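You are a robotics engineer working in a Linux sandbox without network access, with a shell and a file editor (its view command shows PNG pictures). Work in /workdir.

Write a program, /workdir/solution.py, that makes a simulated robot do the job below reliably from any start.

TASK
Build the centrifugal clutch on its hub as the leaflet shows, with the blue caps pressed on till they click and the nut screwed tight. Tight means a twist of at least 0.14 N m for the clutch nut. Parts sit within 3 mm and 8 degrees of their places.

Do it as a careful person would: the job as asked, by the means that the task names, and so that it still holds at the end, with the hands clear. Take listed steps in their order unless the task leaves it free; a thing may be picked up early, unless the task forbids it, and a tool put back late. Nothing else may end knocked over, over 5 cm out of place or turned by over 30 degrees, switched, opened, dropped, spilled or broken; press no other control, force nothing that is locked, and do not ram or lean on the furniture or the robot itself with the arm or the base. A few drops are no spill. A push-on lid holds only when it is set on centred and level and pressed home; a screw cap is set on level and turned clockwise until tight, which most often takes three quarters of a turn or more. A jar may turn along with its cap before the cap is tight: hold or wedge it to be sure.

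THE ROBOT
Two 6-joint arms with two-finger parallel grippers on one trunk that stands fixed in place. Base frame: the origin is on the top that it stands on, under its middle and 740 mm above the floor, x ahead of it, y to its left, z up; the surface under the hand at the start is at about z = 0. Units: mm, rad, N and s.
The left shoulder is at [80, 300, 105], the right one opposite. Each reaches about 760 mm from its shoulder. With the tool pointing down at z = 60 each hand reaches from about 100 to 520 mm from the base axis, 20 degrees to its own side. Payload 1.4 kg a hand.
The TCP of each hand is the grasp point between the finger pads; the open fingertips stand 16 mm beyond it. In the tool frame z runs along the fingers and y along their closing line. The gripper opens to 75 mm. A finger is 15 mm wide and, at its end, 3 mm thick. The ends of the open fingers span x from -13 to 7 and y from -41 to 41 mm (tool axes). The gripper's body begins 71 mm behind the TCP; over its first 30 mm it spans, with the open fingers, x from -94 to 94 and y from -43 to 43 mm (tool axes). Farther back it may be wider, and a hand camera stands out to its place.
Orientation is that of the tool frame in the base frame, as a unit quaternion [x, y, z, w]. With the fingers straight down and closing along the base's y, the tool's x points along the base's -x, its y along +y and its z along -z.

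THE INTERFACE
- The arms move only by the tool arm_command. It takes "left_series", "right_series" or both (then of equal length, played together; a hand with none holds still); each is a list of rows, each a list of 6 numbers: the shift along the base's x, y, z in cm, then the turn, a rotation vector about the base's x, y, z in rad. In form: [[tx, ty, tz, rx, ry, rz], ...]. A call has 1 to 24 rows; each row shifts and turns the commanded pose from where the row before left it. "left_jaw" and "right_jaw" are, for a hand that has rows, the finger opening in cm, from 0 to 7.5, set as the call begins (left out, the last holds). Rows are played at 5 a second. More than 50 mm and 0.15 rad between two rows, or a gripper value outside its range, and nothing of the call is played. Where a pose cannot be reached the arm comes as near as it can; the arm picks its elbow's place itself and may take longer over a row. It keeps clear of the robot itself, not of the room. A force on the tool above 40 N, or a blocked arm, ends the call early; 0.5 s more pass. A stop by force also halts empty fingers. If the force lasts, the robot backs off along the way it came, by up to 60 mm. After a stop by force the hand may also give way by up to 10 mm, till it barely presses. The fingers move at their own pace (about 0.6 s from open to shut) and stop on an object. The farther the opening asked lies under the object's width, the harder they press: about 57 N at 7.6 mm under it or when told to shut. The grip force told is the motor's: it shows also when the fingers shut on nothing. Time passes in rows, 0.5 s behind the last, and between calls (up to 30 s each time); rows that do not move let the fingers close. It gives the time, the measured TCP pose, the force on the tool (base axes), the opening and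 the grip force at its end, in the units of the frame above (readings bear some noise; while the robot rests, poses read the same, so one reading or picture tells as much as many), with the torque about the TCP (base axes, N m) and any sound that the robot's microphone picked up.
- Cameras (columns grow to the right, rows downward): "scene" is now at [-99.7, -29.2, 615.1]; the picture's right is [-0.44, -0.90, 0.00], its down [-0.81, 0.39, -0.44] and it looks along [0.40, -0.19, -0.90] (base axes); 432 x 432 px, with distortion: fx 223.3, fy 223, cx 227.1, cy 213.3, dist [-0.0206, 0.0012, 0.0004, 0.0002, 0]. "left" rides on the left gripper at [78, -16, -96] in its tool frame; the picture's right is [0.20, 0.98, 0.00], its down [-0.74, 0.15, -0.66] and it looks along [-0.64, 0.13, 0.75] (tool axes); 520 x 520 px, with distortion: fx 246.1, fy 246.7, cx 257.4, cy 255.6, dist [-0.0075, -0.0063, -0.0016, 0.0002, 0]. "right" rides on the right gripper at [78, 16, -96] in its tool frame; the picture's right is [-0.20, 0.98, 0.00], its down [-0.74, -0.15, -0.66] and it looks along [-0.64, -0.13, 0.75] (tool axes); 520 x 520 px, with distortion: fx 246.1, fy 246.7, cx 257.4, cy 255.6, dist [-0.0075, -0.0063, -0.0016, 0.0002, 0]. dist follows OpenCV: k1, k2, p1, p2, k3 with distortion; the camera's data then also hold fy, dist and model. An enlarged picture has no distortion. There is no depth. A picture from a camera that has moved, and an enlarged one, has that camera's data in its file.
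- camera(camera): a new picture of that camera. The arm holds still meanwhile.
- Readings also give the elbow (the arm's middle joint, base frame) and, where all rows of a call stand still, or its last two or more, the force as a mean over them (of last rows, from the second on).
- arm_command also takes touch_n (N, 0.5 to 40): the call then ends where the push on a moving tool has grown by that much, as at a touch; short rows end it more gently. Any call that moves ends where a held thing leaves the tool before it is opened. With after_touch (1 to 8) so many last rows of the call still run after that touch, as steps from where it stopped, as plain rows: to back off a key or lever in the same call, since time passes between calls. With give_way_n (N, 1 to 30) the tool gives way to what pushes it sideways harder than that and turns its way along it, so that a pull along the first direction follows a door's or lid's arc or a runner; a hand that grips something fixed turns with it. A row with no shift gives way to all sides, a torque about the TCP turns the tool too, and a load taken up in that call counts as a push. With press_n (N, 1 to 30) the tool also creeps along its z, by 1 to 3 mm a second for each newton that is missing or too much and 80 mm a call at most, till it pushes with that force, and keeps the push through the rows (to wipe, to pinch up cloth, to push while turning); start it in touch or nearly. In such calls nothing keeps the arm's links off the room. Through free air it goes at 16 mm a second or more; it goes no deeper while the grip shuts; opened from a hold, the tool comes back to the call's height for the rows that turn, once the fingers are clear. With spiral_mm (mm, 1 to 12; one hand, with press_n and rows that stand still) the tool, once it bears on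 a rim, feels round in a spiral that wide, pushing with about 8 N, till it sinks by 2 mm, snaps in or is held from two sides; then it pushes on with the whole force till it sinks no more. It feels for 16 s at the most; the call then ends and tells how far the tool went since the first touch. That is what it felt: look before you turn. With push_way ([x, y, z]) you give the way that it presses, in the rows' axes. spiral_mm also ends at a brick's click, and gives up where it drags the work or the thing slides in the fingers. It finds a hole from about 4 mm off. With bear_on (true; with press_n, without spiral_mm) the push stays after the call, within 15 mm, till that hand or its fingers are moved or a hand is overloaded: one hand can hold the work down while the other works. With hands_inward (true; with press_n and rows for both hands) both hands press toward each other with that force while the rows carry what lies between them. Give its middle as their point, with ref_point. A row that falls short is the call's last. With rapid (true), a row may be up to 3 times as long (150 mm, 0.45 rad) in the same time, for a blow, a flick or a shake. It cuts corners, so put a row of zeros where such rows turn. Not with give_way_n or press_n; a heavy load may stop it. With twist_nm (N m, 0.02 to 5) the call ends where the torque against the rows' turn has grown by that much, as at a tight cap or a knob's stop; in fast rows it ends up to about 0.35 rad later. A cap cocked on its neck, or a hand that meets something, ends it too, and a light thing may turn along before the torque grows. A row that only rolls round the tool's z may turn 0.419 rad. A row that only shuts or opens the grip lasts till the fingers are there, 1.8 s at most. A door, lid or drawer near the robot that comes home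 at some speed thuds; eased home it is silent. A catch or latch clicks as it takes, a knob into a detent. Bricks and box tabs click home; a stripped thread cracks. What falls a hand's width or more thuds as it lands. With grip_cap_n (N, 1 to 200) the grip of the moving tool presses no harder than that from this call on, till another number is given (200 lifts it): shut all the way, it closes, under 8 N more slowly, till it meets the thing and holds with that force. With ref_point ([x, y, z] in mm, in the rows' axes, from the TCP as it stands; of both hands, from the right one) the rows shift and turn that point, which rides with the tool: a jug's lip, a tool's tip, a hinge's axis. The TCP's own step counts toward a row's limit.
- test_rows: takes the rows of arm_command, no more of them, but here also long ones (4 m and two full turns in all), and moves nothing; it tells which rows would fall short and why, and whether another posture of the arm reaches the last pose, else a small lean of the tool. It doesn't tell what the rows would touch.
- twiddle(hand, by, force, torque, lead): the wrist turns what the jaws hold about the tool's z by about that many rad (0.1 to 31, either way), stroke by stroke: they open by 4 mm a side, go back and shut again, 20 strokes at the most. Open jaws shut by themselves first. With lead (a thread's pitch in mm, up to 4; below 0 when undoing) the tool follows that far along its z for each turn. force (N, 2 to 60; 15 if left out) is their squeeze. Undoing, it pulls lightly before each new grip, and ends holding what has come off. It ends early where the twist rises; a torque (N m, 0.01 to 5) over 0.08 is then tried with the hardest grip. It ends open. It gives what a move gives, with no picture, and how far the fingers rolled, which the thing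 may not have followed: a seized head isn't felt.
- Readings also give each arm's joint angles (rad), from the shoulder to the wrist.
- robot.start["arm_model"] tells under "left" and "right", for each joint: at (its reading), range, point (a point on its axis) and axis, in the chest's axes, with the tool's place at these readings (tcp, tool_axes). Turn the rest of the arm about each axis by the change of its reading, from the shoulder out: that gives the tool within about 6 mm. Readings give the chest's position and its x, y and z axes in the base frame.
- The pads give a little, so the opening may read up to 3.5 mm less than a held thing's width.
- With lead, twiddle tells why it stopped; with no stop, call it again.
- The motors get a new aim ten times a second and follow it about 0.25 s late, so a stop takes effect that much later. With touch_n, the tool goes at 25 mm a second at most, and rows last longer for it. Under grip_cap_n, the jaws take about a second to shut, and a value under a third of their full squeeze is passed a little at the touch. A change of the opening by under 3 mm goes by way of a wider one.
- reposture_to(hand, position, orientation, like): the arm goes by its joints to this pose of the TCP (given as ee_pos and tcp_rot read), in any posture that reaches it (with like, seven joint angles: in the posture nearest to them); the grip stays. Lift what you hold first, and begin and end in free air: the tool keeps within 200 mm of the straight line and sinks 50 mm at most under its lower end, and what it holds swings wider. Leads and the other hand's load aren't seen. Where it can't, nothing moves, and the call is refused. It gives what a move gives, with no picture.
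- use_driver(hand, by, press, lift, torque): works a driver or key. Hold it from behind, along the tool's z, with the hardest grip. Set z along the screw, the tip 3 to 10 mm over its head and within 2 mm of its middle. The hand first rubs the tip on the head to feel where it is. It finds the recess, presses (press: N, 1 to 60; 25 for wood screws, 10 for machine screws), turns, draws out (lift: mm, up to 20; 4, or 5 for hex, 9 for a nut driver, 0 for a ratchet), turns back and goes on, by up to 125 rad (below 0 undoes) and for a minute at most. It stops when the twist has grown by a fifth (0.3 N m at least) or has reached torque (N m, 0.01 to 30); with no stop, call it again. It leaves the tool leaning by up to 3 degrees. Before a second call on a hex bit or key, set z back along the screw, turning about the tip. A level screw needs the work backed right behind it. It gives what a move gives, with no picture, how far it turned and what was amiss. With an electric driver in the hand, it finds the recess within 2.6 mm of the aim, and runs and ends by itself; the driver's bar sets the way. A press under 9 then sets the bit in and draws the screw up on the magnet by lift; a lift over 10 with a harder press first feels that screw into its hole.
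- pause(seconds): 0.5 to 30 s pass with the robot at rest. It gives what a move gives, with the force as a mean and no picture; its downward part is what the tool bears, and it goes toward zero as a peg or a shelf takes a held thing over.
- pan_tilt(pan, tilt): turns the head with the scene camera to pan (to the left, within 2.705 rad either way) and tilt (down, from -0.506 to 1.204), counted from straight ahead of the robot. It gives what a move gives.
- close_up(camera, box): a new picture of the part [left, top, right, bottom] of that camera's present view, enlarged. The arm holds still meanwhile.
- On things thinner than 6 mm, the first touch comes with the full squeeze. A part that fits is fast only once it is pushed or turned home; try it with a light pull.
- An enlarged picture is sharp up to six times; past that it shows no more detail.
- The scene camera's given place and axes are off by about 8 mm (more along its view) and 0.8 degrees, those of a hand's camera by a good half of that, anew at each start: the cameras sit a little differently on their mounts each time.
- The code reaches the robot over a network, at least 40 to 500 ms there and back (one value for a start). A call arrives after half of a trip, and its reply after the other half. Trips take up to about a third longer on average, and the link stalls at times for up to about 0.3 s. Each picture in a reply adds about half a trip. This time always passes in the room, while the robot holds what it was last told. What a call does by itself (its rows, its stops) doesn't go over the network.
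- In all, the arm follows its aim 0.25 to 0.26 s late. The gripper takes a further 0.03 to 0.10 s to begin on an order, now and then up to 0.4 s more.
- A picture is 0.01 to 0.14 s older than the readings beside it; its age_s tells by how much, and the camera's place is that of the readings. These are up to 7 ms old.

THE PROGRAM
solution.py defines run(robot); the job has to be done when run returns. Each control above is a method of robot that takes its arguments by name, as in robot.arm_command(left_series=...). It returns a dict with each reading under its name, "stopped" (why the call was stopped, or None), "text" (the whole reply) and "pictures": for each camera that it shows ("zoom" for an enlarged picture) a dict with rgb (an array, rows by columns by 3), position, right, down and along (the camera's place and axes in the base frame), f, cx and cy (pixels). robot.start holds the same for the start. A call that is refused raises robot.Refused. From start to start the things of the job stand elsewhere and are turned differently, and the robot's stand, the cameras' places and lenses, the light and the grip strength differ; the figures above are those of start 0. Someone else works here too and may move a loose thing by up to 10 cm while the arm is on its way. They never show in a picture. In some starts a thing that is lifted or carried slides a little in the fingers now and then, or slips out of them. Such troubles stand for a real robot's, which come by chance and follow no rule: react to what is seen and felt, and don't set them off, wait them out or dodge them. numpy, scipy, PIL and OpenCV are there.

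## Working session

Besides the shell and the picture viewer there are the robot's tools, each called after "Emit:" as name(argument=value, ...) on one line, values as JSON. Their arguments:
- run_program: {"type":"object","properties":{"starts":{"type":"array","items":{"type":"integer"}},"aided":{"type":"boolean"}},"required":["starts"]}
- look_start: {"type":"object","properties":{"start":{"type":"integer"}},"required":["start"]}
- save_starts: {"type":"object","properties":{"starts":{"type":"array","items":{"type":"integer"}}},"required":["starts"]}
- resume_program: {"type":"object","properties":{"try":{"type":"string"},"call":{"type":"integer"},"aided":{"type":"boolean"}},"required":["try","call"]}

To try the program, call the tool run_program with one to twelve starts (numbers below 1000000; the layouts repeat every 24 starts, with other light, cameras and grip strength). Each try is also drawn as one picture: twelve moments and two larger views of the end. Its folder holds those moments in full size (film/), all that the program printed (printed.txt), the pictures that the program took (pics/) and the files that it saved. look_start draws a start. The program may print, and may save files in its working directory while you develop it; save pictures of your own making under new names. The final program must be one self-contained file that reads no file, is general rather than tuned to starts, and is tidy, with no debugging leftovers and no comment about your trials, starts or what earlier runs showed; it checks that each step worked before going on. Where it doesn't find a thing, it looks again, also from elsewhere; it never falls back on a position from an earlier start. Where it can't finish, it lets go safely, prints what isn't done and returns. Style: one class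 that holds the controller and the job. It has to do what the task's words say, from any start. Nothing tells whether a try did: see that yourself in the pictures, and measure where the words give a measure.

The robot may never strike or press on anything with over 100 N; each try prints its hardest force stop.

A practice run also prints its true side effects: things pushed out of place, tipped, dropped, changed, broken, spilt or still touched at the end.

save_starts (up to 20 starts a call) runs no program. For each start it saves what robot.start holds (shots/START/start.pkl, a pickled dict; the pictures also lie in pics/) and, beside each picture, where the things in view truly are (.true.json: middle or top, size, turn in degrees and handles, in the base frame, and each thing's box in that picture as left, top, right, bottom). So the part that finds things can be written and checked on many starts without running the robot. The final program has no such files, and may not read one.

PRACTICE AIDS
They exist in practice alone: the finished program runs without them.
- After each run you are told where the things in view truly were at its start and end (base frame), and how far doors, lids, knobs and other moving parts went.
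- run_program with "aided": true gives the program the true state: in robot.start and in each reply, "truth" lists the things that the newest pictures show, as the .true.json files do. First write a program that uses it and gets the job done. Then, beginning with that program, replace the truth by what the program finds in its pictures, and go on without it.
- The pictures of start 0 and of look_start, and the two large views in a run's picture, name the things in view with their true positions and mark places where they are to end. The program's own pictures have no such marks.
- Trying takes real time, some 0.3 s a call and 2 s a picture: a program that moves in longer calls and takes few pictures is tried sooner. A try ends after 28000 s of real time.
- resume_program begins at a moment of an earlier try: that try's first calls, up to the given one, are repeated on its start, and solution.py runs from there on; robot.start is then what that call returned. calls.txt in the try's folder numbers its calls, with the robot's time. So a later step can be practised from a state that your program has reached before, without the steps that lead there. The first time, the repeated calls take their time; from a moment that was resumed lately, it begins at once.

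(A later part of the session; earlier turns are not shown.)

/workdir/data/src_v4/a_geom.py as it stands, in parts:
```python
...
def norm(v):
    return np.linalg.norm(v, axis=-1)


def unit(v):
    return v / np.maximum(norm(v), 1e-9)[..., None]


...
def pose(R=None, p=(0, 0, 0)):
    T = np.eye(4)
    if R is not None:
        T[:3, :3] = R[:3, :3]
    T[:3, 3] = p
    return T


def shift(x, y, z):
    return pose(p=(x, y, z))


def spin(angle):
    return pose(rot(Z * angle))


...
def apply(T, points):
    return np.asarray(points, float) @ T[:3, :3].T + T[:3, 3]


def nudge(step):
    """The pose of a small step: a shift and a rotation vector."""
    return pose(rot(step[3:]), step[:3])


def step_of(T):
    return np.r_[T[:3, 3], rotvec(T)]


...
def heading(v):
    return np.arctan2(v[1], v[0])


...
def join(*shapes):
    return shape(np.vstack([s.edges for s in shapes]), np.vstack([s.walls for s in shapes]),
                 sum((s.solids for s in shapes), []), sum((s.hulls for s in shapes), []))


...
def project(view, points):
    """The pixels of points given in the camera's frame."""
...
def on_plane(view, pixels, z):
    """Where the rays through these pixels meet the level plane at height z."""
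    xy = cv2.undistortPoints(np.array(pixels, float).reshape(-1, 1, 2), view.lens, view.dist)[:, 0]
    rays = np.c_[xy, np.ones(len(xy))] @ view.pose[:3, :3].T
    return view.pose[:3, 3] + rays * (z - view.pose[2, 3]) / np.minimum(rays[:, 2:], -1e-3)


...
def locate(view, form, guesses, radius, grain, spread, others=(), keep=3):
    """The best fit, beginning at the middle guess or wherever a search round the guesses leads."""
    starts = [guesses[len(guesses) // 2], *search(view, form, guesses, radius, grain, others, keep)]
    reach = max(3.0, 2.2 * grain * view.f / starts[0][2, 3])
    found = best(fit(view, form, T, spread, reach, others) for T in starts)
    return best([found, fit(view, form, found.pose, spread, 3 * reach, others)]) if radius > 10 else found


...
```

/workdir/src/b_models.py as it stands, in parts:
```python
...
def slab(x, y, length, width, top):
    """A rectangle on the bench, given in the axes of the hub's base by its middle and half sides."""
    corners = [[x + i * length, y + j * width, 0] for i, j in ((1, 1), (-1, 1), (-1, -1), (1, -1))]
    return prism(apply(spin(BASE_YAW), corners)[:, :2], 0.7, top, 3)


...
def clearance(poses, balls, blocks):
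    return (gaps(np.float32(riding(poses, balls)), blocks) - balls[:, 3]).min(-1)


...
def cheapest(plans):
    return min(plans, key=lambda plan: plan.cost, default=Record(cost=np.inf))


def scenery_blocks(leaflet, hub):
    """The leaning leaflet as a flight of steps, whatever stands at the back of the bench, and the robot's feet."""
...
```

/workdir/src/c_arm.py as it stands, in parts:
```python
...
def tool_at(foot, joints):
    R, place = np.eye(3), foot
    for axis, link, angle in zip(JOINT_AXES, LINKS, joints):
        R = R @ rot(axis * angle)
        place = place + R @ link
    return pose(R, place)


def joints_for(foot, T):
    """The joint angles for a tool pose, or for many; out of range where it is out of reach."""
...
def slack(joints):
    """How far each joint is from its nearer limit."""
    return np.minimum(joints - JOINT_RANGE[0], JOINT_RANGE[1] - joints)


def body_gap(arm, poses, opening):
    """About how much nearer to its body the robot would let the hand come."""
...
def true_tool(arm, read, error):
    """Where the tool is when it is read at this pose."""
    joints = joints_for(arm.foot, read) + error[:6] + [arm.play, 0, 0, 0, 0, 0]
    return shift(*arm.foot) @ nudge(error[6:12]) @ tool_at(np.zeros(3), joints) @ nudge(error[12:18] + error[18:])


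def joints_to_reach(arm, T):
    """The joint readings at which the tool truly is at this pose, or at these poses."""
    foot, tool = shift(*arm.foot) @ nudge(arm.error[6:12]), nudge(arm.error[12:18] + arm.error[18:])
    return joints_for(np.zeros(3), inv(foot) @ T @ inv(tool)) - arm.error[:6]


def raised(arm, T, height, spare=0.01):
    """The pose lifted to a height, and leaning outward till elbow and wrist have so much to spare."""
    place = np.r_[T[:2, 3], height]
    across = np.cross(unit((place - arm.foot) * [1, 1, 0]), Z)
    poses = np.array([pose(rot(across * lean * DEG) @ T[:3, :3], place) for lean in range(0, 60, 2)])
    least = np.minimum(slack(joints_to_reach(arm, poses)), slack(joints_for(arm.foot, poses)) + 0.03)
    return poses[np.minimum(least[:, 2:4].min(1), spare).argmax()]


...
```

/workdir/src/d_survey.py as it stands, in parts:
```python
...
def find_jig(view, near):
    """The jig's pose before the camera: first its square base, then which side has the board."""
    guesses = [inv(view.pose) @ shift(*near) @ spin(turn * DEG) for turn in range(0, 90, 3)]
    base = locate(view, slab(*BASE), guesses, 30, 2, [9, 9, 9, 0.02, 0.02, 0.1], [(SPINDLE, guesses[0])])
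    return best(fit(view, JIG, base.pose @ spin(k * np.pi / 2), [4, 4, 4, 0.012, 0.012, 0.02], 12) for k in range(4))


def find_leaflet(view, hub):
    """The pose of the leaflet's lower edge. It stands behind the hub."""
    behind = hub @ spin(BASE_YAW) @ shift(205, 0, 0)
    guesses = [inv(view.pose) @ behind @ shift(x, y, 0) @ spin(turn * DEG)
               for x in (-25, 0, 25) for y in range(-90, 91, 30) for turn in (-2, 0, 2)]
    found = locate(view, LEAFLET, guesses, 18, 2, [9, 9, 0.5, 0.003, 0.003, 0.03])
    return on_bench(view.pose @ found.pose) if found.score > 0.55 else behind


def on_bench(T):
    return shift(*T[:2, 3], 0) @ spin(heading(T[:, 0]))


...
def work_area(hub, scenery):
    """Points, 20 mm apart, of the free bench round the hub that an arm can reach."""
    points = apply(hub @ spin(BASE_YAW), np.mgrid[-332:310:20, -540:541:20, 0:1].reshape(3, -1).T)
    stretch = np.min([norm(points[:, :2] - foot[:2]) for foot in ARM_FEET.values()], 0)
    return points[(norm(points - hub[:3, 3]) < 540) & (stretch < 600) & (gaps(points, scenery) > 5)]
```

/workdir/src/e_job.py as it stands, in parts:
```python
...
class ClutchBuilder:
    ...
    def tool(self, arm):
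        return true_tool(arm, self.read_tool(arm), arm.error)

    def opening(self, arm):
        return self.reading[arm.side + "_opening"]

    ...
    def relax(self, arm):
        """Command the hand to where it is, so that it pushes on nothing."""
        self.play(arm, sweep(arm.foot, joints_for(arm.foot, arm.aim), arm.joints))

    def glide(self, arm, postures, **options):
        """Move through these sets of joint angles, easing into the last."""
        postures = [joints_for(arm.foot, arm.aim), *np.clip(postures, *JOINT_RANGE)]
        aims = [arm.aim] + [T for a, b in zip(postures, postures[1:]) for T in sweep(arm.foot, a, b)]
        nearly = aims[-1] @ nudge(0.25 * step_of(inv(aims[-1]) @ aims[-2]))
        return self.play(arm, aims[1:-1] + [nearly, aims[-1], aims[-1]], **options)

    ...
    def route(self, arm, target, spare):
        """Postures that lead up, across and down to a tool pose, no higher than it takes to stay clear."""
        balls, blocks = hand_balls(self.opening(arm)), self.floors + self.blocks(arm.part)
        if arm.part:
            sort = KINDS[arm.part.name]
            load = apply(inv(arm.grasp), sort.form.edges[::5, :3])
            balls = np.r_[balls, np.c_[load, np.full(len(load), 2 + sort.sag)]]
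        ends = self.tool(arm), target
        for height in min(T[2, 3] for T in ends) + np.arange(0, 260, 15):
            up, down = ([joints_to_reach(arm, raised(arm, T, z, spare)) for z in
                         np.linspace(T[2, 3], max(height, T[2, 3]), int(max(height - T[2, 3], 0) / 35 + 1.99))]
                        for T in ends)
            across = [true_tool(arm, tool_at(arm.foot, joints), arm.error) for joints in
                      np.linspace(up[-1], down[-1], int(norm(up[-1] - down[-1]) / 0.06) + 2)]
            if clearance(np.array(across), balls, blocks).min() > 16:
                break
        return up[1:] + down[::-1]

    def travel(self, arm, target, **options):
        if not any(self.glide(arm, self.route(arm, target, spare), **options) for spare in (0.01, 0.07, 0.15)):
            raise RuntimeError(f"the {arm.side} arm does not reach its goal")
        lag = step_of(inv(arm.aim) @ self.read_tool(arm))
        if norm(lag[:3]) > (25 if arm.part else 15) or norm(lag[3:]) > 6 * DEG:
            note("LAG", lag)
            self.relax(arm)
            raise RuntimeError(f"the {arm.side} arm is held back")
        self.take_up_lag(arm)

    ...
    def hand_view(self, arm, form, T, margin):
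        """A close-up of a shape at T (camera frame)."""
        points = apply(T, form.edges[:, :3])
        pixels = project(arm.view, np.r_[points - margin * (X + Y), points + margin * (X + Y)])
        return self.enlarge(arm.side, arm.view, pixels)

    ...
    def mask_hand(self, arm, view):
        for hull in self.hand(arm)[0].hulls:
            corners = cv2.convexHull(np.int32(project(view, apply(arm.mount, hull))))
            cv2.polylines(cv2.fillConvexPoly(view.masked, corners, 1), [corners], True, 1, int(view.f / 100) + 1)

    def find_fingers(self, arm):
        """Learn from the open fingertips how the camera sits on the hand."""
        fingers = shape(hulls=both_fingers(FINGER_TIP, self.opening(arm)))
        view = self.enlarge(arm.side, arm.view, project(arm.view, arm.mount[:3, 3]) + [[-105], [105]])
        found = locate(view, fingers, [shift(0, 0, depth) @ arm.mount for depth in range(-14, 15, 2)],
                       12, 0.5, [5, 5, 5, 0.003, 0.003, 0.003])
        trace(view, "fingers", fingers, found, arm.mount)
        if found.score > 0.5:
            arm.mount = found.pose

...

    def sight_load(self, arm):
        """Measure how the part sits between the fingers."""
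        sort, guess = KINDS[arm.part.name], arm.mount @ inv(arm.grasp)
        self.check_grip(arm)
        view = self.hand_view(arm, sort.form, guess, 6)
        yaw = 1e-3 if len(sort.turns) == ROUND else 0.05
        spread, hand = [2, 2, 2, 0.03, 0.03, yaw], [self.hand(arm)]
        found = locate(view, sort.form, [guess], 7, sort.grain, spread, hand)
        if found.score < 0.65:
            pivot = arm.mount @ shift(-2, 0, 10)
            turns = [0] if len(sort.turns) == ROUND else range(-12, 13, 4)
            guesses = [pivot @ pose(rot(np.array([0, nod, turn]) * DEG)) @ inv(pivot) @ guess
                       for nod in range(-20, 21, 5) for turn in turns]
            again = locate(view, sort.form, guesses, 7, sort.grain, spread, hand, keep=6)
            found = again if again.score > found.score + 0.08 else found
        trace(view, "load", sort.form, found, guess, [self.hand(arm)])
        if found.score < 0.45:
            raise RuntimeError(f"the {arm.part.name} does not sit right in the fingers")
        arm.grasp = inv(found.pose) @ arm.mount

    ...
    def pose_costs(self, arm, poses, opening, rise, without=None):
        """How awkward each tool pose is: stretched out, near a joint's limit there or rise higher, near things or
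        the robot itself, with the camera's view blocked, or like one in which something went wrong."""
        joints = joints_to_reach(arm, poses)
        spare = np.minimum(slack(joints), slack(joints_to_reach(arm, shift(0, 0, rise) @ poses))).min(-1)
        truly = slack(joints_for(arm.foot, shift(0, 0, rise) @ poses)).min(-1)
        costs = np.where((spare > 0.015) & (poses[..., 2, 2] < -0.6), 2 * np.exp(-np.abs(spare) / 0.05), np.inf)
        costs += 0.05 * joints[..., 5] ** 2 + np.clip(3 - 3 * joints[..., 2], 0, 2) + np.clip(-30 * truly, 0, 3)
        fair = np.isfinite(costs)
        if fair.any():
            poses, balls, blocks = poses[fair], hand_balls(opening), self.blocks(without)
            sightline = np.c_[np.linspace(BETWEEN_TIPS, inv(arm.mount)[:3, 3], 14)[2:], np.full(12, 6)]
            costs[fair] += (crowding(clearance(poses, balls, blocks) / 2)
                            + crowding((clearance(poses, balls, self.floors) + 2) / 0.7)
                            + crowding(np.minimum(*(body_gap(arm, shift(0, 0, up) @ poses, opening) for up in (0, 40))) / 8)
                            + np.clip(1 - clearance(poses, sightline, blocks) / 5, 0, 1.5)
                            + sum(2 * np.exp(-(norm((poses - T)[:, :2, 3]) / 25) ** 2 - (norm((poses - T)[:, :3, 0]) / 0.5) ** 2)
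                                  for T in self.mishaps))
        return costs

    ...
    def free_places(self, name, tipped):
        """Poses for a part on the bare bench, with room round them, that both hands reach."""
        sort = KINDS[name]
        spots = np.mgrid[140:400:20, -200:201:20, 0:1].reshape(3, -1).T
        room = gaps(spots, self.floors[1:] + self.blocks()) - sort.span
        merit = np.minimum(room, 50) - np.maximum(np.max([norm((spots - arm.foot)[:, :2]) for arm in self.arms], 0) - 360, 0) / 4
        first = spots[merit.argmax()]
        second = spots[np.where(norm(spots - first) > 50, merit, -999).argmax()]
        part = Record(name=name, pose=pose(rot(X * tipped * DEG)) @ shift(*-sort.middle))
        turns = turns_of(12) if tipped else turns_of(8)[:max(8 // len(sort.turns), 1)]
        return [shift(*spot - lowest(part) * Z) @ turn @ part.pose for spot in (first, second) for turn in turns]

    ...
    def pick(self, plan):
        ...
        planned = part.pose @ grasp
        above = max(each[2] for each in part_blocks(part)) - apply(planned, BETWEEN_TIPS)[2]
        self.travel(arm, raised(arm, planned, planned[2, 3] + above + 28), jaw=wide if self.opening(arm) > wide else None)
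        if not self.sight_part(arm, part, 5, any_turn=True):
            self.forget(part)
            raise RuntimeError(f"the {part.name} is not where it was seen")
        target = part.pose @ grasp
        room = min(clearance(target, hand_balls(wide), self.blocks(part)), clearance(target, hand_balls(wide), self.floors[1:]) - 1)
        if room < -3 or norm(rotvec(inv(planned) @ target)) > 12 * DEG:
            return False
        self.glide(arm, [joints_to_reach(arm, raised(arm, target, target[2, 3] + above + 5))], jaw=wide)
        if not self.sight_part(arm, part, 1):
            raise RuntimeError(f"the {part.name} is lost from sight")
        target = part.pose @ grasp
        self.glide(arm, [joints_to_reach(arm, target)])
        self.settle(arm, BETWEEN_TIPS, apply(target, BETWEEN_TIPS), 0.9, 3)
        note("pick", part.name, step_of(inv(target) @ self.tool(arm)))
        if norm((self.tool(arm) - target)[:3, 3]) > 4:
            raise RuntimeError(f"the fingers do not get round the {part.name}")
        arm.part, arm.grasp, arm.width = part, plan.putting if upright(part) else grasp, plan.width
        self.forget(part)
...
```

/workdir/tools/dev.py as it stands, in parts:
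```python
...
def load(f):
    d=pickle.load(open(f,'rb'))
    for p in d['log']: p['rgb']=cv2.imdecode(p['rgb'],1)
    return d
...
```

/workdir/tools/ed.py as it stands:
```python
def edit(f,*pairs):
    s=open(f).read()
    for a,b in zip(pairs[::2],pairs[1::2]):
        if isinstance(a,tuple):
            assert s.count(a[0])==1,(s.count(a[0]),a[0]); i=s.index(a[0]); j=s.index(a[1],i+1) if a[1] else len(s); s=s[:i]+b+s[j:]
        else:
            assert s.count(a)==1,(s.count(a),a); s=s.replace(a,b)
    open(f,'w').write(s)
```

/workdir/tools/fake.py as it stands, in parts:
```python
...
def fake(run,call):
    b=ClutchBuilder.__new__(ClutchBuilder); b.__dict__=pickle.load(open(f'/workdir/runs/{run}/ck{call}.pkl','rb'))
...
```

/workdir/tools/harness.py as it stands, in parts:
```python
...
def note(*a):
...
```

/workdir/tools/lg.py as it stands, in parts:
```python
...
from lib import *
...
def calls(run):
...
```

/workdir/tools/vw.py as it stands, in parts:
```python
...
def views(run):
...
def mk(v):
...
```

View /workdir/view/m.png

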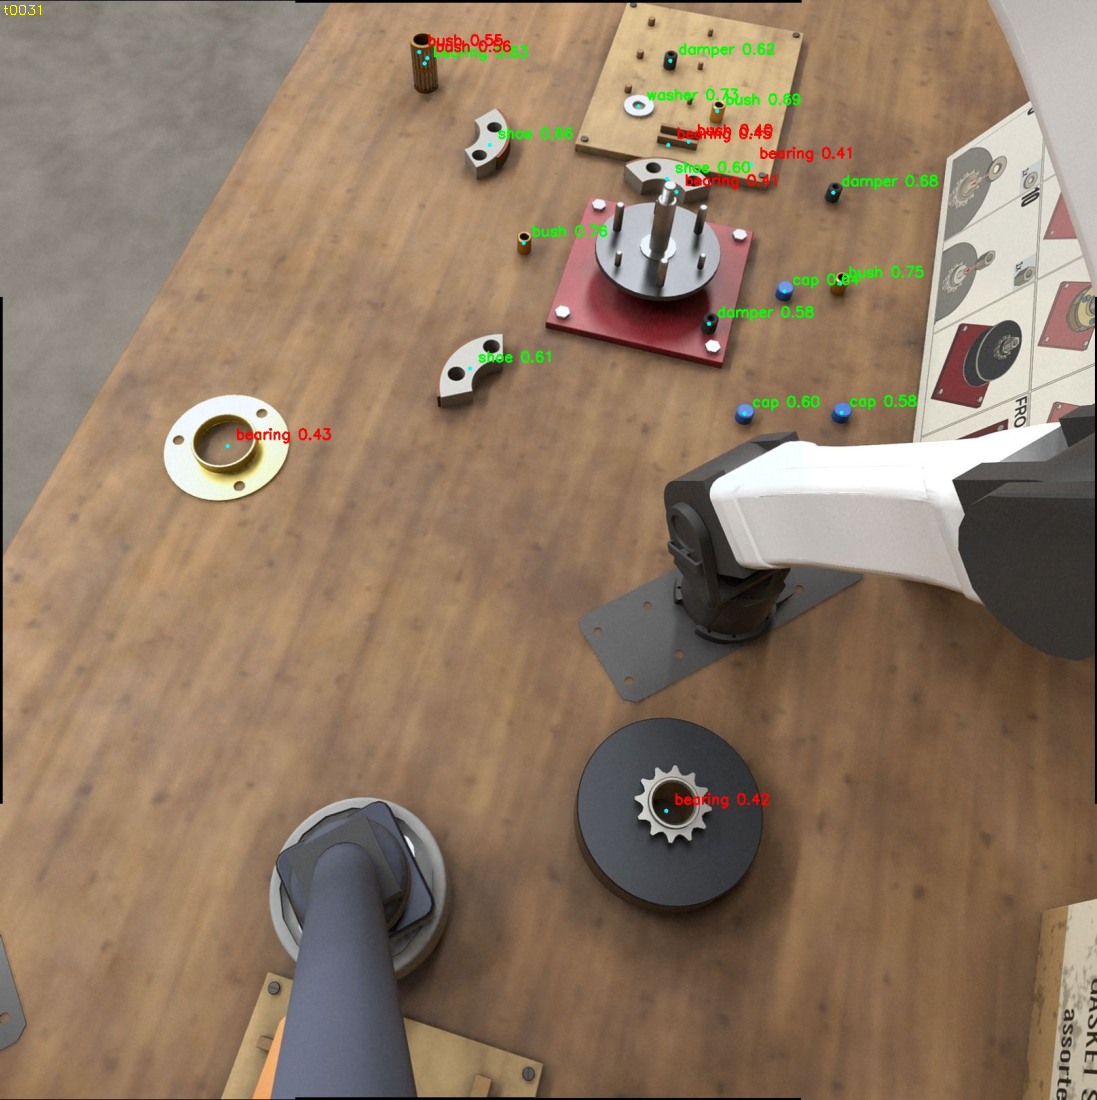

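```bash
cd /workdir; grep -h " jig " runs/0{3[2-9],4}*/trace.txt | cut -d' ' -f3 | tr '\n' ' '; python3 tools/mont.py 2 800 runs/046_start99/t0014.jpg runs/046_start100/t0014.jpg; sed -n '/^def fit(/,$p' src/a_geom.py; cat tools/vw.py
```

```text
0.82 0.80 0.83 0.82 0.81 0.86 0.83 0.84 0.89 0.88 0.85 0.87 0.85 0.86 0.51 0.85 0.85 0.86 0.81 0.81 0.84 0.87 0.52 def fit(view, form, T, spread, reach, others=(), prior=None):
    """Fit a shape's pose T (camera frame) to the picture's edges.

    spread holds the six standard deviations of the pose about prior in the shape's own axes,
    and reach is how many pixels the first guess may be off. Of the shape's edges, shown is the share
    that nothing else hides, and the score is the share of those that the picture confirms.
    """
    prior = T if prior is None else prior
    stiffness = np.diag(1 / np.square(spread)) if np.ndim(spread) == 1 else np.linalg.inv(spread)
    reaches = [max(2.5, reach * 0.62 ** k) for k in range(3 + int(np.log(max(reach / 2.5, 1)) / 0.48))]
    for reach in reaches:
        points, pixels, normals = visible_edges(view, form, T, others)
        if len(points) < 12:
            return Record(pose=prior, score=0.0, shown=0.0, info=np.zeros((6, 6)))
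        offset, weight = nearest_edges(view, pixels, normals, reach)
        seen = apply(T, points)
        pull = np.c_[normals, -(normals * seen[:, :2]).sum(1) / seen[:, 2]] * view.f / seen[:, 2:]
        pull = pull @ T[:3, :3]
        J = np.c_[pull, np.cross(points, pull)]
        drift, step = step_of(inv(prior) @ T), np.zeros(6)
        for scale in (0.6, 0.4, 0.3):
            w = weight / (1 + ((offset - J @ step) / (scale * reach)) ** 2) ** 2 / (0.6 * reach) ** 2
            info = J.T @ (J * w[:, None])
            step = np.linalg.solve(info + stiffness, J.T @ (w * offset) - stiffness @ drift)
        T = T @ nudge(step)
    eye = inv(T)[:3, 3]
    crowded = np.exp(-cdist(pixels, pixels, "sqeuclidean") * (T[2, 3] / view.f / 1.7) ** 2).sum(1)
    score = np.average(np.minimum(1.5 * weight, 1) * np.exp(-((offset - J @ step) / 1.3) ** 2), weights=1 / crowded)
    shown = len(points) / max(np.sum(~hidden(form, outline(form, eye)[:, :3], eye, -0.1)), 1)
    return Record(pose=T, score=score, shown=shown, info=info)


def edge_field(image):
    """Per pixel the edge direction as a doubled-angle vector, long where the edge is clear."""
    image = cv2.GaussianBlur(np.float32(image), (0, 0), 0.7)
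    gx, gy = (cv2.Sobel(image, -1, dx, 1 - dx, scale=1 / 8) for dx in (1, 0))
    xx, yy, xy = (gx * gx).sum(-1), (gy * gy).sum(-1), (gx * gy).sum(-1)
    floor = 0.4 * (image.mean(-1) + 25)
    return np.dstack([xx - yy, 2 * xy]) / (xx + yy + floor)[..., None]


def match_edges(field, pixels, normals, centre):
    """For each place of the field, how well edges drawn round centre match when moved there."""
    half = int(np.abs(pixels - centre).max()) + 2
    cells = np.round(pixels - centre).astype(int) + half
    kernel = np.zeros((2 * half + 1, 2 * half + 1, 2), np.float32)
    np.add.at(kernel, (cells[:, 1], cells[:, 0]), polar(1 / len(cells), 2 * heading(normals.T)))
    return sum(cv2.filter2D(field[..., k], -1, kernel[..., k], borderType=cv2.BORDER_CONSTANT)
               for k in (0, 1))


def search(view, form, guesses, radius, grain, others=(), keep=3):
    """The best poses among the guesses (camera frame), each slid sideways by up to radius."""
    scale = min(1.0, guesses[0][2, 3] / view.f / grain)
    field = edge_field(cv2.resize(view.rgb, None, fx=scale, fy=scale, interpolation=cv2.INTER_AREA))
    field[cv2.resize(view.masked, field.shape[1::-1], interpolation=cv2.INTER_NEAREST) > 0] = 0
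    grid = np.dstack(np.meshgrid(np.arange(field.shape[1]), np.arange(field.shape[0])))
    unmasked = Record(**{**vars(view), "masked": np.zeros_like(view.masked)})
    found = []
    for T in guesses:
        points, pixels, normals = visible_edges(unmasked, form, T, others)
        if len(points) < 12:
            continue
        pixels = (pixels + 0.5) * scale - 0.5
        centre, cell = np.round(pixels.mean(0)), apply(T, points.mean(0))[2] / view.f / scale
        away = norm(grid - centre) * cell / radius
        score = np.where(away < 1, match_edges(field, pixels, normals, centre) * (1 - 0.15 * away ** 2), -1)
        for _ in range(keep):
            row, column = np.unravel_index(score.argmax(), score.shape)
            found.append((score[row, column], shift(*(grid[row, column] - centre) * cell, 0) @ T))
            score[max(row - 3, 0):row + 4, max(column - 3, 0):column + 4] = -1
    return [T for _, T in sorted(found, key=lambda item: -item[0])[:keep]]


def locate(view, form, guesses, radius, grain, spread, others=(), keep=3):
    """The best fit, beginning at the middle guess or wherever a search round the guesses leads."""
    starts = [guesses[len(guesses) // 2], *search(view, form, guesses, radius, grain, others, keep)]
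    reach = max(3.0, 2.2 * grain * view.f / starts[0][2, 3])
    found = best(fit(view, form, T, spread, reach, others) for T in starts)
    return best([found, fit(view, form, found.pose, spread, 3 * reach, others)]) if radius > 10 else found


def best(fits):
    return max(fits, key=lambda found: found.score)
import lib,subprocess
from lib import *
def views(run):
    d=subprocess.check_output(['/workdir/tools/tr.sh',run]).decode().strip(); out={}
    with open(d+'/views.pkl','rb') as f:
        while True:
            try: v=pickle.load(f)
            except EOFError: break
            out[v['call']]=v
    return out
def mk(v):
    L=v['lens']; w=make_view(dict(rgb=cv2.imdecode(v['jpg'],1),f=L[0,0],fy=L[1,1],cx=L[0,2],cy=L[1,2],right=X,down=Y,along=Z,position=np.zeros(3)))
    if 'mask' in v: w.masked=cv2.imdecode(v['mask'],0)
    return w
```

View /workdir/view/m.png

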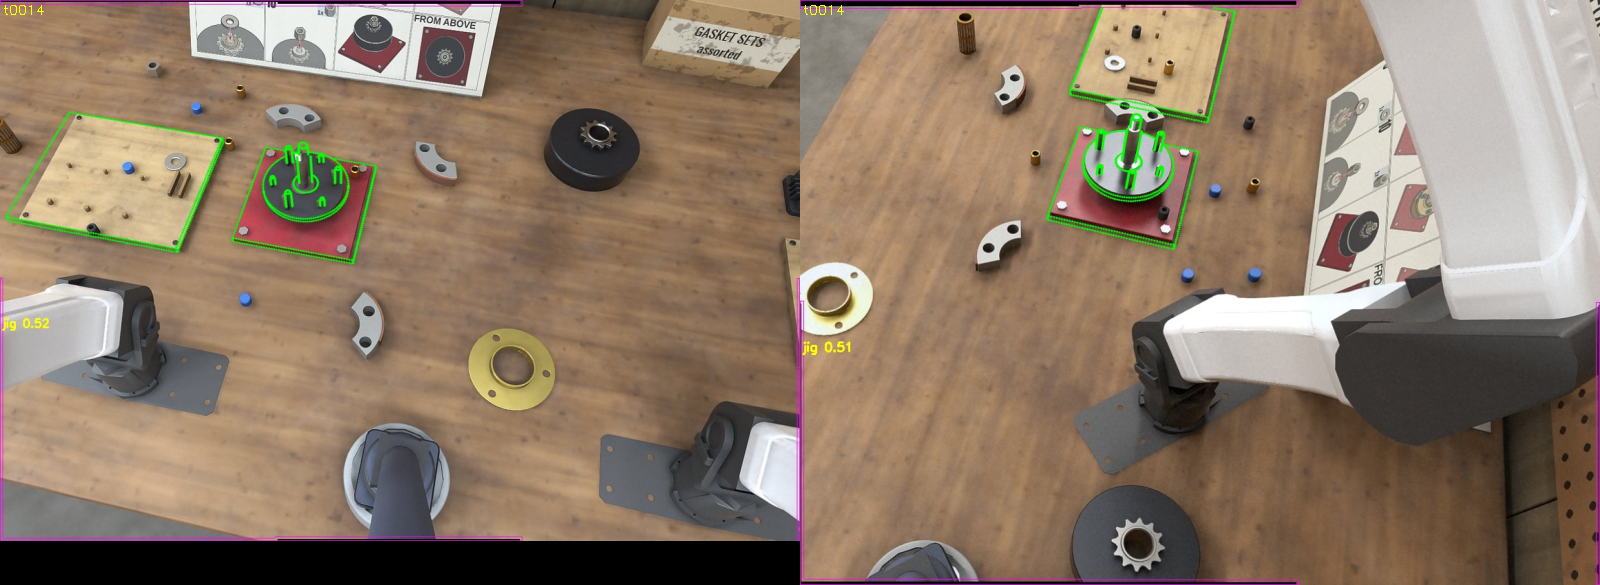

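```bash
cd /workdir; ls runs/046_start99/pics | head -24 | tr '\n' ' '; cat > tools/jigtest.py <<'E'
import sys,glob,json,time; sys.path.insert(0,'/workdir/tools')
from vw import *
np.set_printoptions(precision=1,suppress=True,linewidth=200)
rng=np.random.default_rng(0)
for d in sorted(glob.glob('/workdir/runs/0*')):
    try: f=open(d+'/views.pkl','rb'); v=[x for x in (pickle.load(f) for _ in range(3)) if x['tag']=='jig'][0]
    except Exception: continue
    w=mk(v); js=sorted(glob.glob(d+'/pics/*_scene.json'))
    j=json.load(open(js[2] if js[0].split('/')[-1].startswith('000') else js[1])); P=pose(np.c_[j['right'],j['down'],j['along']],j['position'])
    U,_,Vt=np.linalg.svd(P[:3,:3]); P[:3,:3]=U@Vt
    out=[]
    for k in range(4):
        w.pose=P@nudge(rng.normal(size=6)*[3,3,6,.005,.005,.005]*(k>0))
        near=on_plane(w,project(w,apply(v['found'].pose,8*Z)),8)[0]*[1,1,0]+rng.normal(size=3)*[6,6,0]
        t=time.time(); g=find_jig(w,near); out.append(g.score)
        if k==0: T=w.pose@g.pose; s=step_of(inv(on_bench(T))@T)/UNITS[6:12]
    print(d[-12:],'%.2f'%v['found'].score,' '.join('%.2f'%x for x in out),T[:3,3],s[3:5],'%.1fs'%(time.time()-t))
E
python3 - <<'E'
import sys; sys.path.insert(0,'tools')
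from ed import edit
edit('src/d_survey.py',
('''    """The jig's pose before the camera: first''','def find_leaflet'),'''    """The jig's pose before the camera: first its square base, then which side has the board, then all of it."""
    def search_for(form, T, turns, depths, radius):
        guesses = [shift(*unit(T[:3, 3]) * depth) @ T @ spin(turn * DEG) for depth in depths for turn in turns]
        return locate(view, form, guesses, radius, 1.5, [6, 6, 6, 0.015, 0.015, 0.03], keep=6)

    level = inv(view.pose) @ shift(*near)
    base = search_for(slab(*BASE), level, range(0, 90, 3), [0], 30).pose
    level = pose(level @ spin(heading((inv(level) @ base)[:, 0])), base[:3, 3])
    found = search_for(JIG, level, [side + turn for side in range(0, 360, 90) for turn in (-1, 0, 1)], (-20, -10, 0, 10, 20), 15)
    return search_for(JIG, found.pose, (-0.5, 0, 0.5), (-8, 0, 8), 12)


''')
E
timeout 560 python3 tools/jigtest.py
```

```text
000_left.json 000_left.png 000_right.json 000_right.png 000_scene.json 000_scene.png 001_zoom.json 001_zoom.png 002_zoom.json 002_zoom.png 008_scene.json 008_scene.png 010_scene.json 010_scene.png 011_zoom.json 011_zoom.png 012_zoom.json 012_zoom.png 013_zoom.json 013_zoom.png 014_zoom.json 014_zoom.png 015_zoom.json 015_zoom.png /032_start25 0.82 0.83 0.83 0.83 0.83 [324.1  66.8  -7.6] [-1.3 -0.4] 4.2s
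/034_start33 0.80 0.79 0.79 0.79 0.79 [318.2  77.8  -7.1] [-0.3 -0. ] 5.4s
/035_start71 0.83 0.85 0.85 0.85 0.85 [ 318.4 -115.3    7.2] [-0.8 -0.5] 4.5s
/036_start48 0.82 0.85 0.85 0.85 0.85 [ 312.7 -145.8   -7. ] [-0.7  0.9] 4.5s
/036_start57 0.81 0.83 0.83 0.83 0.83 [316.6  66.    3.4] [-0.2 -0.4] 4.5s
/037_start81 0.86 0.86 0.86 0.86 0.86 [303.3  60.    1.7] [-0.2  0.9] 4.6s
/039_start36 0.83 0.83 0.83 0.83 0.83 [314.9  70.1   3.9] [-0.3 -0.2] 3.9s
/040_start36 0.84 0.84 0.84 0.84 0.84 [314.9  70.    3.9] [-0.3 -0.2] 3.8s
/041_start31 0.89 0.89 0.89 0.89 0.89 [310.5 -78.2  -8.4] [-0.4  0.1] 4.1s
/041_start70 0.88 0.88 0.88 0.88 0.88 [ 313.4 -136.3    0.8] [-0.2 -0.7] 4.7s
/042_start26 0.85 0.85 0.85 0.85 0.85 [263.6 -70.    1.2] [ 0.2 -0.5] 4.9s
/042_start34 0.87 0.87 0.87 0.87 0.87 [ 315.9 -133.5    1.7] [-1.  -0.2] 3.8s
/042_start43 0.85 0.85 0.85 0.85 0.85 [301.5 -20.2 -10.1] [ 0.9 -0.4] 5.3s
/042_start45 0.86 0.86 0.86 0.86 0.86 [ 319.  -141.8    3.7] [-0.8  0.3] 4.7s
046_start100 0.51 0.84 0.84 0.84 0.84 [ 329.6 -401.1  -12.9] [-0.4  0.2] 4.5s
046_start101 0.85 0.85 0.85 0.85 0.85 [308.2 -31.4   6.1] [-0.1  0.5] 4.3s
046_start102 0.85 0.85 0.85 0.85 0.85 [ 297.9 -142.2   14.1] [-0.4  0.1] 4.4s
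046_start104 0.86 0.86 0.86 0.86 0.86 [309.6 -88.   -7.5] [-0.6 -0.2] 3.8s
046_start105 0.81 0.81 0.81 0.81 0.81 [321.1  71.6  -6.1] [-0.2 -0.9] 4.5s
046_start107 0.81 0.81 0.81 0.81 0.81 [320.2  80.2 -28.8] [0.6 0. ] 4.6s
046_start108 0.84 0.84 0.84 0.84 0.84 [316.1  76.  -10.7] [-0.4 -0.3] 4.8s
/046_start96 0.87 0.86 0.86 0.86 0.86 [ 297.7 -115.7   -9.1] [ 0.8 -0.2] 4.5s
/046_start99 0.52 0.83 0.83 0.83 0.83 [324.7 163.3 -19.7] [-0.7  0.4] 4.7s
```

```bash
cd /workdir; python3 - <<'E'
import sys; sys.path.insert(0,'tools')
from fake import *
for ck in (173,680):
  b=fake('042_start34',ck); a=b.arms[1]; print(a.error[:12]/UNITS[:12])
  f=open('runs/044_start34/log.pkl','rb')
  for i in range(17):
    c,kw,r=pickle.load(f); b.reading=r; T=inv(shift(*a.foot)@nudge(a.error[6:12]))@b.tool(a)
    if c in(177,178,181,182,185,186,190): print(c,[round(float(joints_for(-k*a.error[3]*X,T)[3]),3) for k in (0,120,180,246)],r['right_torque'])
E
```

```text
[-0.33  0.91  0.21  3.84  1.67 -4.63 20.79  2.02 -1.2  -0.12 -0.95 -0.  ]
177 [1.493, 1.54, 1.572, 1.629] [0.05, -0.07, 0.03]
178 [1.498, 1.548, 1.584, 1.664] [0.42, -0.44, 0.02]
181 [1.465, 1.526, 1.585, 1.632] [0.34, -0.33, 0.02]
182 [1.479, 1.531, 1.568, 1.667] [0.55, -0.5, -0.05]
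185 [1.48, 1.534, 1.574, 1.662] [0.23, -0.23, -0.03]
186 [1.485, 1.536, 1.572, 1.673] [0.47, -0.46, 0.05]
190 [1.578, 1.584, 1.587, 1.592] [0.07, -0.06, 0.0]
[-0.14  0.95  0.09  4.04  1.78 -4.38 22.35  1.62 -2.3  -0.02 -1.04 -0.  ]
177 [1.496, 1.545, 1.58, 1.646] [0.05, -0.07, 0.03]
178 [1.501, 1.554, 1.592, 1.692] [0.42, -0.44, 0.02]
181 [1.475, 1.545, 1.639, 1.636] [0.34, -0.33, 0.02]
182 [1.489, 1.546, 1.591, 1.671] [0.55, -0.5, -0.05]
185 [1.473, 1.526, 1.567, 1.661] [0.23, -0.23, -0.03]
186 [1.478, 1.529, 1.566, 1.649] [0.47, -0.46, 0.05]
190 [1.582, 1.589, 1.592, 1.596] [0.07, -0.06, 0.0]
```

```bash
cd /workdir; python3 - <<'E'
import sys; sys.path.insert(0,'tools')
from ed import edit
edit('src/c_arm.py',
'def raised(','''def true_joints(arm, T):
    """Where the joints themselves then stand: a wrist that is read askew also hides a longer or shorter reach."""
    return joints_for(-180 * arm.error[3] * X, inv(shift(*arm.foot) @ nudge(arm.error[6:12])) @ T)


def raised(''',
"slack(joints_for(arm.foot, poses)) + 0.03","slack(true_joints(arm, poses)) + 0.02")
edit('src/e_job.py',"slack(joints_for(arm.foot, shift(0, 0, rise) @ poses))","slack(true_joints(arm, shift(0, 0, rise) @ poses))",
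"            if found.score > 0.5:\n                self.hub","            if found.score > 0.6:\n                self.hub")
E
cat > /tmp/t.py <<'E'
import sys,glob; sys.path.insert(0,'/workdir/tools')
from vw import *
F=pose(rot(X*np.pi),Z*10)
for d in sorted(glob.glob('/workdir/runs/04[0126]*')):
    V=views(d.split('/')[-1]); out=[]
    for c,v in V.items():
        if v['name']=='cap' and v['tag'].startswith('sight') and float(v['tag'].split()[1])>4 and v['found'].score>.4:
            w=mk(v); g=v['found'].pose
            s=[locate(w,CAP,[g@T],2,.4,[1,1,1,.03,.03,1e-3]).score for T in (np.eye(4),F)]
            out.append('%d:%.2f/%.2f'%(c,*s))
    print(d[-9:],*out)
E
python3 /tmp/t.py
```

```text
0_start36 140:0.52/0.70 166:0.85/0.57
1_start31 384:0.84/0.69 413:0.86/0.68 444:0.93/0.67
1_start70 337:0.88/0.70 368:0.92/0.68 398:0.93/0.70
2_start26 418:0.90/0.68 450:0.94/0.69 482:0.75/0.53
2_start34 406:0.85/0.67 439:0.89/0.65 482:0.86/0.70 505:0.90/0.67
2_start43 400:0.89/0.66 435:0.91/0.67 466:0.91/0.69
2_start45 346:0.89/0.61 377:0.90/0.65 406:0.90/0.66 435:0.85/0.65 467:0.92/0.63 499:0.87/0.69
_start100
_start101 295:0.87/0.68 333:0.91/0.71 363:0.89/0.72
_start102 291:0.89/0.70 330:0.79/0.60 361:0.94/0.73
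_start104 304:0.89/0.67 339:0.90/0.69 377:0.93/0.69
_start105 329:0.94/0.66 366:0.68/0.93 466:0.98/0.58 491:0.79/0.61 522:0.79/0.68 549:0.87/0.68
_start107 359:0.89/0.61 390:0.91/0.63 421:0.89/0.67
_start108 390:0.89/0.68 424:0.68/0.92 501:0.88/0.62 541:0.92/0.64 566:0.89/0.61 592:0.91/0.64
6_start96 364:0.90/0.70 398:0.85/0.68 438:0.88/0.59 455:0.88/0.66
6_start99 368:0.91/0.68 403:0.90/0.68 439:0.88/0.69
```

```bash
cd /workdir; python3 - <<'E'
import sys; sys.path.insert(0,'tools')
from ed import edit
edit('src/d_survey.py',"(stretch < 600)","(stretch < 740)","(norm(points - hub[:3, 3]) < 540)","(norm(points - hub[:3, 3]) < 560)")
edit('src/e_job.py',
'''    def sight_load(self, arm):''','''    def is_reversed(self, arm, cap):
        """Whether from near by a cap has its closed end the other way round. If so, its pose is put right."""
        guess, flip = arm.mount @ inv(self.tool(arm)) @ cap.pose, pose(rot(X * np.pi), KINDS["cap"].height * Z)
        view = self.hand_view(arm, CAP, guess, 11)
        self.mask_hand(arm, view)
        kept, flipped = (locate(view, CAP, [T], 11, 0.4, [1, 1, 1, 0.03, 0.03, 1e-3]) for T in (guess, guess @ flip))
        note("ends", kept.score, flipped.score)
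        if flipped.score < max(kept.score + 0.06, 0.65):
            return False
        cap.pose, cap.merit, cap.by_hand = cap.pose @ flip, flipped.score, True
        return True

    def sight_load(self, arm):''',
'''> 12 * DEG:
            return False
''','''> 12 * DEG:
            return False
        if part.name == "cap" and self.is_reversed(arm, part):
            return False
''',
('''        ends = self.tool(arm), target
''','''        lag = step_of'''),'''        ends, routes = (self.tool(arm), target), []
        for height in min(T[2, 3] for T in ends) + np.arange(0, 260, 15):
            up, down = ([joints_to_reach(arm, raised(arm, T, z, spare)) for z in
                         np.linspace(T[2, 3], max(height, T[2, 3]), int(max(height - T[2, 3], 0) / 35 + 1.99))]
                        for T in ends)
            across = np.array([true_tool(arm, tool_at(arm.foot, joints), arm.error) for joints in
                               np.linspace(up[-1], down[-1], int(norm(up[-1] - down[-1]) / 0.06) + 2)])
            room = np.minimum(clearance(across, balls, blocks) - 16, body_gap(arm, across, self.opening(arm)) + 4).min()
            routes.append(Record(cost=-room, postures=up[1:] + down[::-1]))
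            if room > 0:
                break
        return cheapest(routes).postures

    def travel(self, arm, target, **options):
        arrived = any(self.glide(arm, self.route(arm, target, spare), **options) for spare in (0.01, 0.07, 0.15))
''',
'''        if norm(lag[:3]) > (25 if arm.part else 15) or norm(lag[3:]) > 6 * DEG:
            note("LAG", lag)
            self.relax(arm)
            raise RuntimeError(f"the {arm.side} arm is held back")
''','''        if not arrived or norm(lag[:3]) > (28 if arm.part else 18) or norm(lag[3:]) > 6 * DEG:
            note("LAG", lag)
            self.relax(arm)
            self.mishaps.append(target)
            raise RuntimeError(f"the {arm.side} arm does not get to its goal")
''',
"        spots = np.mgrid[140:400:20, -200:201:20, 0:1].reshape(3, -1).T\n","        spots = self.area[(self.area[:, 0] > 140) & (norm(self.area - self.hub[:3, 3]) < 310)]\n")
E
cat tools/plantest.py tools/offline.py; timeout 500 python3 tools/plantest.py 3 4 9 2>&1 | cut -c1-400
```

```text
from offline import *
import time,multiprocessing
cv2.setNumThreads(1)
lib.note=lambda *a:None
def job(s):
    t0=time.time(); b=builder(s%24)
    hub,off,parts,leaf=pickle.load(open('data/found%d.pkl'%s,'rb'))
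    b.hub=hub; b.floors,b.fixtures=jig_blocks(hub); sc=scenery_blocks(leaf); b.fixtures+=sc
    tr=b.loose; b.loose=[]
    for t in tr:
        c=[p for p in parts if p.name==t.name and norm((middle(p)-middle(t)-off)[:2])<10]
        t.pose=shift(*off[:2],0)@t.pose
        b.loose.append(c[0] if c else t)
    o=['%d hub %d,%d stroke %d/%d:'%(s,*hub[:2,3],*[len(b.stroke(a)) for a in b.arms])]
    for name,step in STEPS.items():
        while b.free_seats(name):
            ps=[p for p in b.loose if p.name==name]
            d=b.plan_fitting(ps); plan=d if d.cost<4 else cheapest([d,b.plan_relay(ps,0),b.plan_relay(ps,90)])
            if plan.cost==np.inf:
                o.append('%s NONE'%name); plan=Record(part=ps[0],index=0,place=hub@step.seats[b.free_seats(name)[0]]); d=plan
            elif plan is not d:
                o.append('%s%s relay %s %.1f<%.1f'%(name,'%d>%d'%(tipping(plan.part.pose),tipping(plan.place)),plan.arm.side[0],plan.cost,d.cost)); b.relays+=upright(plan.part); plan.part.pose=plan.place; continue
            else: o.append(plan.arm.side[0] if d.cost<4 else '%s %s %.1f'%(name,plan.arm.side[0],d.cost))
            b.relays=0; b.loose=[p for p in b.loose if p is not plan.part]; b.fitted.append(Record(name=name,pose=plan.place,seat=b.free_seats(name)[plan.index]))
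    print(' '.join(o),'%.0fs'%(time.time()-t0),flush=True)
if __name__=='__main__': multiprocessing.Pool(2).map(job,[int(a) for a in sys.argv[1:]] or [s for s in range(24) if s!=4],1)
from lib import *
import lib
TRUTH=pickle.load(open('/workdir/data/truth.pkl','rb')); HUBS=pickle.load(open('/workdir/data/hubobs.pkl','rb'))
def tpose(t):
    k=t['kind']; T=shift(*t['centre'])@spin(t['yaw']*DEG)
    if k=='shoe': return T@shift(-21.21,-26.57,-8)@spin(13.4*DEG)
    return T@shift(0,0,-round(KINDS[k].height/2+.01+.4*(k=='plate')))@spin(30*DEG*(k=='nut'))
def builder(s):
    b=ClutchBuilder(Record(start=pickle.load(open(f'/workdir/shots/{s}/start.pkl','rb'))))
    b.hub=on_bench(HUBS[s]['W']@spin(-HUBS[s]['phase']-BASE_YAW)); b.floors,b.fixtures=jig_blocks(b.hub); sc=scenery_blocks(b.hub@spin(BASE_YAW)@shift(215,0,0)); b.fixtures+=sc; b.area=work_area(b.hub,sc)
    b.loose=[Record(name=t['kind'],pose=tpose(t),tilt=t['tilt']) for t in TRUTH[s] if t['kind'] in KINDS]
    return b
multiprocessing.pool.RemoteTraceback: 
"""
Traceback (most recent call last):
  File "/workdir/tools/plantest.py", line 6, in job
    t0=time.time(); b=builder(s%24)
                      ~~~~~~~^^^^^^
  File "/workdir/tools/offline.py", line 10, in builder
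    b.hub=on_bench(HUBS[s]['W']@spin(-HUBS[s]['phase']-BASE_YAW)); b.floors,b.fixtures=jig_blocks(b.hub); sc=scenery_blocks(b.hub@spin(BASE_YAW)@shift(215,0,0)); b.fixtures+=sc; b.area=work_area(b.hub,sc)
                                                                                                             ~~~~~~~~~~~~~~^^^^^^^^^^^^^^^^^^^^^^^^^^^^^^^^^^^^^
TypeError: scenery_blocks() missing 1 required positional argument: 'hub'
"""

The above exception was the direct cause of the following exception:

Traceback (most recent call last):
  File "/workdir/tools/plantest.py", line 26, in <module>
    if __name__=='__main__': multiprocessing.Pool(2).map(job,[int(a) for a in sys.argv[1:]] or [s for s in range(24) if s!=4],1)
                             ~~~~~~~~~~~~~~~~~~~~~~~~~~~^^^^^^^^^^^^^^^^^^^^^^^^^^^^^^^^^^^^^^^^^^^^^^^^^^^^^^^^^^^^^^^^^^^^^^^^
TypeError: scenery_blocks() missing 1 required positional argument: 'hub'
```

```bash
cd /workdir; python3 - <<'E'
import sys; sys.path.insert(0,'tools')
from ed import edit
edit('src/e_job.py',"room = np.minimum(clearance(across, balls, blocks) - 16, body_gap(arm, across, self.opening(arm)) + 4).min()","room = min(clearance(across, balls, blocks).min() - 16, body_gap(arm, across, self.opening(arm)).min() / 20)")
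edit('tools/offline.py',"shift(215,0,0))","shift(215,0,0),b.hub)")
edit('tools/plantest.py',"scenery_blocks(leaf)","scenery_blocks(leaf,hub)")
E
timeout 570 python3 tools/plantest.py $(seq 0 23) 2>&1 | cut -c1-330 | tail -26
```

```text
multiprocessing.pool.RemoteTraceback: 
"""
Traceback (most recent call last):
  File "/workdir/tools/plantest.py", line 7, in job
    hub,off,parts,leaf=pickle.load(open('data/found%d.pkl'%s,'rb'))
                                   ~~~~^^^^^^^^^^^^^^^^^^^^^^^^^^^
FileNotFoundError: [Errno 2] No such file or directory: 'data/found4.pkl'
"""

The above exception was the direct cause of the following exception:

Traceback (most recent call last):
  File "/workdir/tools/plantest.py", line 26, in <module>
    if __name__=='__main__': multiprocessing.Pool(2).map(job,[int(a) for a in sys.argv[1:]] or [s for s in range(24) if s!=4],1)
                             ~~~~~~~~~~~~~~~~~~~~~~~~~~~^^^^^^^^^^^^^^^^^^^^^^^^^^^^^^^^^^^^^^^^^^^^^^^^^^^^^^^^^^^^^^^^^^^^^^^^
FileNotFoundError: [Errno 2] No such file or directory: 'data/found4.pkl'
```

```bash
cd /workdir; timeout 570 python3 tools/plantest.py 2>&1 | cut -c1-300 | sed -E 's/ [lr]( [lr])+ / /g'
```

```text
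1 hub 317,73 stroke 45/0: bearing l 4.2 5s
0 hub 312,-136 stroke 0/46: shoe r 4.6 washer0>0 relay l 5.2<6.5 9s
3 hub 304,169 stroke 46/0: damper0>0 relay l 6.3<6.5 5s
2 hub 267,-82 stroke 0/46: bush90>0 relay l 2.6<inf shoe r 4.6 12s
5 hub 295,-24 stroke 11/45: bush0>0 relay l 4.7<5.5 nut0>0 relay l 2.2<inf r 5s
6 hub 307,-132 stroke 0/45: cap0>0 relay l 2.6<4.1 r bearing r 4.8 6s
7 hub 307,-73 stroke 0/46: l bush90>0 relay r 2.7<inf r bush90>0 relay l 4.9<inf bearing l 5.2 nut0>0 relay l 5.8<inf r 13s
8 hub 324,-78 stroke 0/45: damper0>0 relay r 4.2<4.4 shoe0>0 relay r 5.2<inf nut0>0 relay l 2.1<inf r 10s
10 hub 310,-136 stroke 0/45: cap90>0 relay l 3.6<inf 7s
11 hub 294,68 stroke 46/0: 5s
9 hub 302,79 stroke 45/0: damper90>90 relay l 6.3<inf damper90>0 relay r 3.1<inf cap180>90 relay r 7.0<inf cap90>0 relay l 3.6<inf 18s
13 hub 315,-75 stroke 0/46: washer l 5.5 r 5s
14 hub 271,313 stroke 47/0: shoe0>0 relay l 6.2<6.3 8s
12 hub 310,70 stroke 45/0: bush90>0 relay l 4.0<inf shoe0>0 relay r 4.3<inf cap180>90 relay l 7.2<inf cap90>0 relay r 3.4<inf 19s
15 hub 313,-27 stroke 6/45: shoe0>0 relay r 4.8<inf 9s
16 hub 314,-146 stroke 0/46: shoe0>0 relay r 5.0<5.1 cap0>0 relay l 2.8<5.5 9s
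18 hub 305,151 stroke 46/0: 4s
17 hub 319,-134 stroke 0/46: damper90>0 relay r 3.3<inf 8s
20 hub 315,-33 stroke 4/46: bearing r 4.4 5s
21 hub 321,-122 stroke 0/45: bearing0>0 relay l 5.1<7.1 nut0>0 relay l 2.1<inf r 5s
19 hub 313,-42 stroke 3/46: bush90>0 relay l 2.9<inf damper90>90 relay l 6.2<inf damper90>0 relay r 3.1<inf 16s
22 hub 319,-128 stroke 0/46: shoe r 4.5 shoe0>0 relay r 5.9<inf 13s
23 hub 314,-131 stroke 0/45: damper90>0 relay l 4.5<inf shoe0>0 relay l 11.9<inf bearing0>0 relay l 5.0<7.1 nut0>0 relay l 2.0<inf r 12s
```

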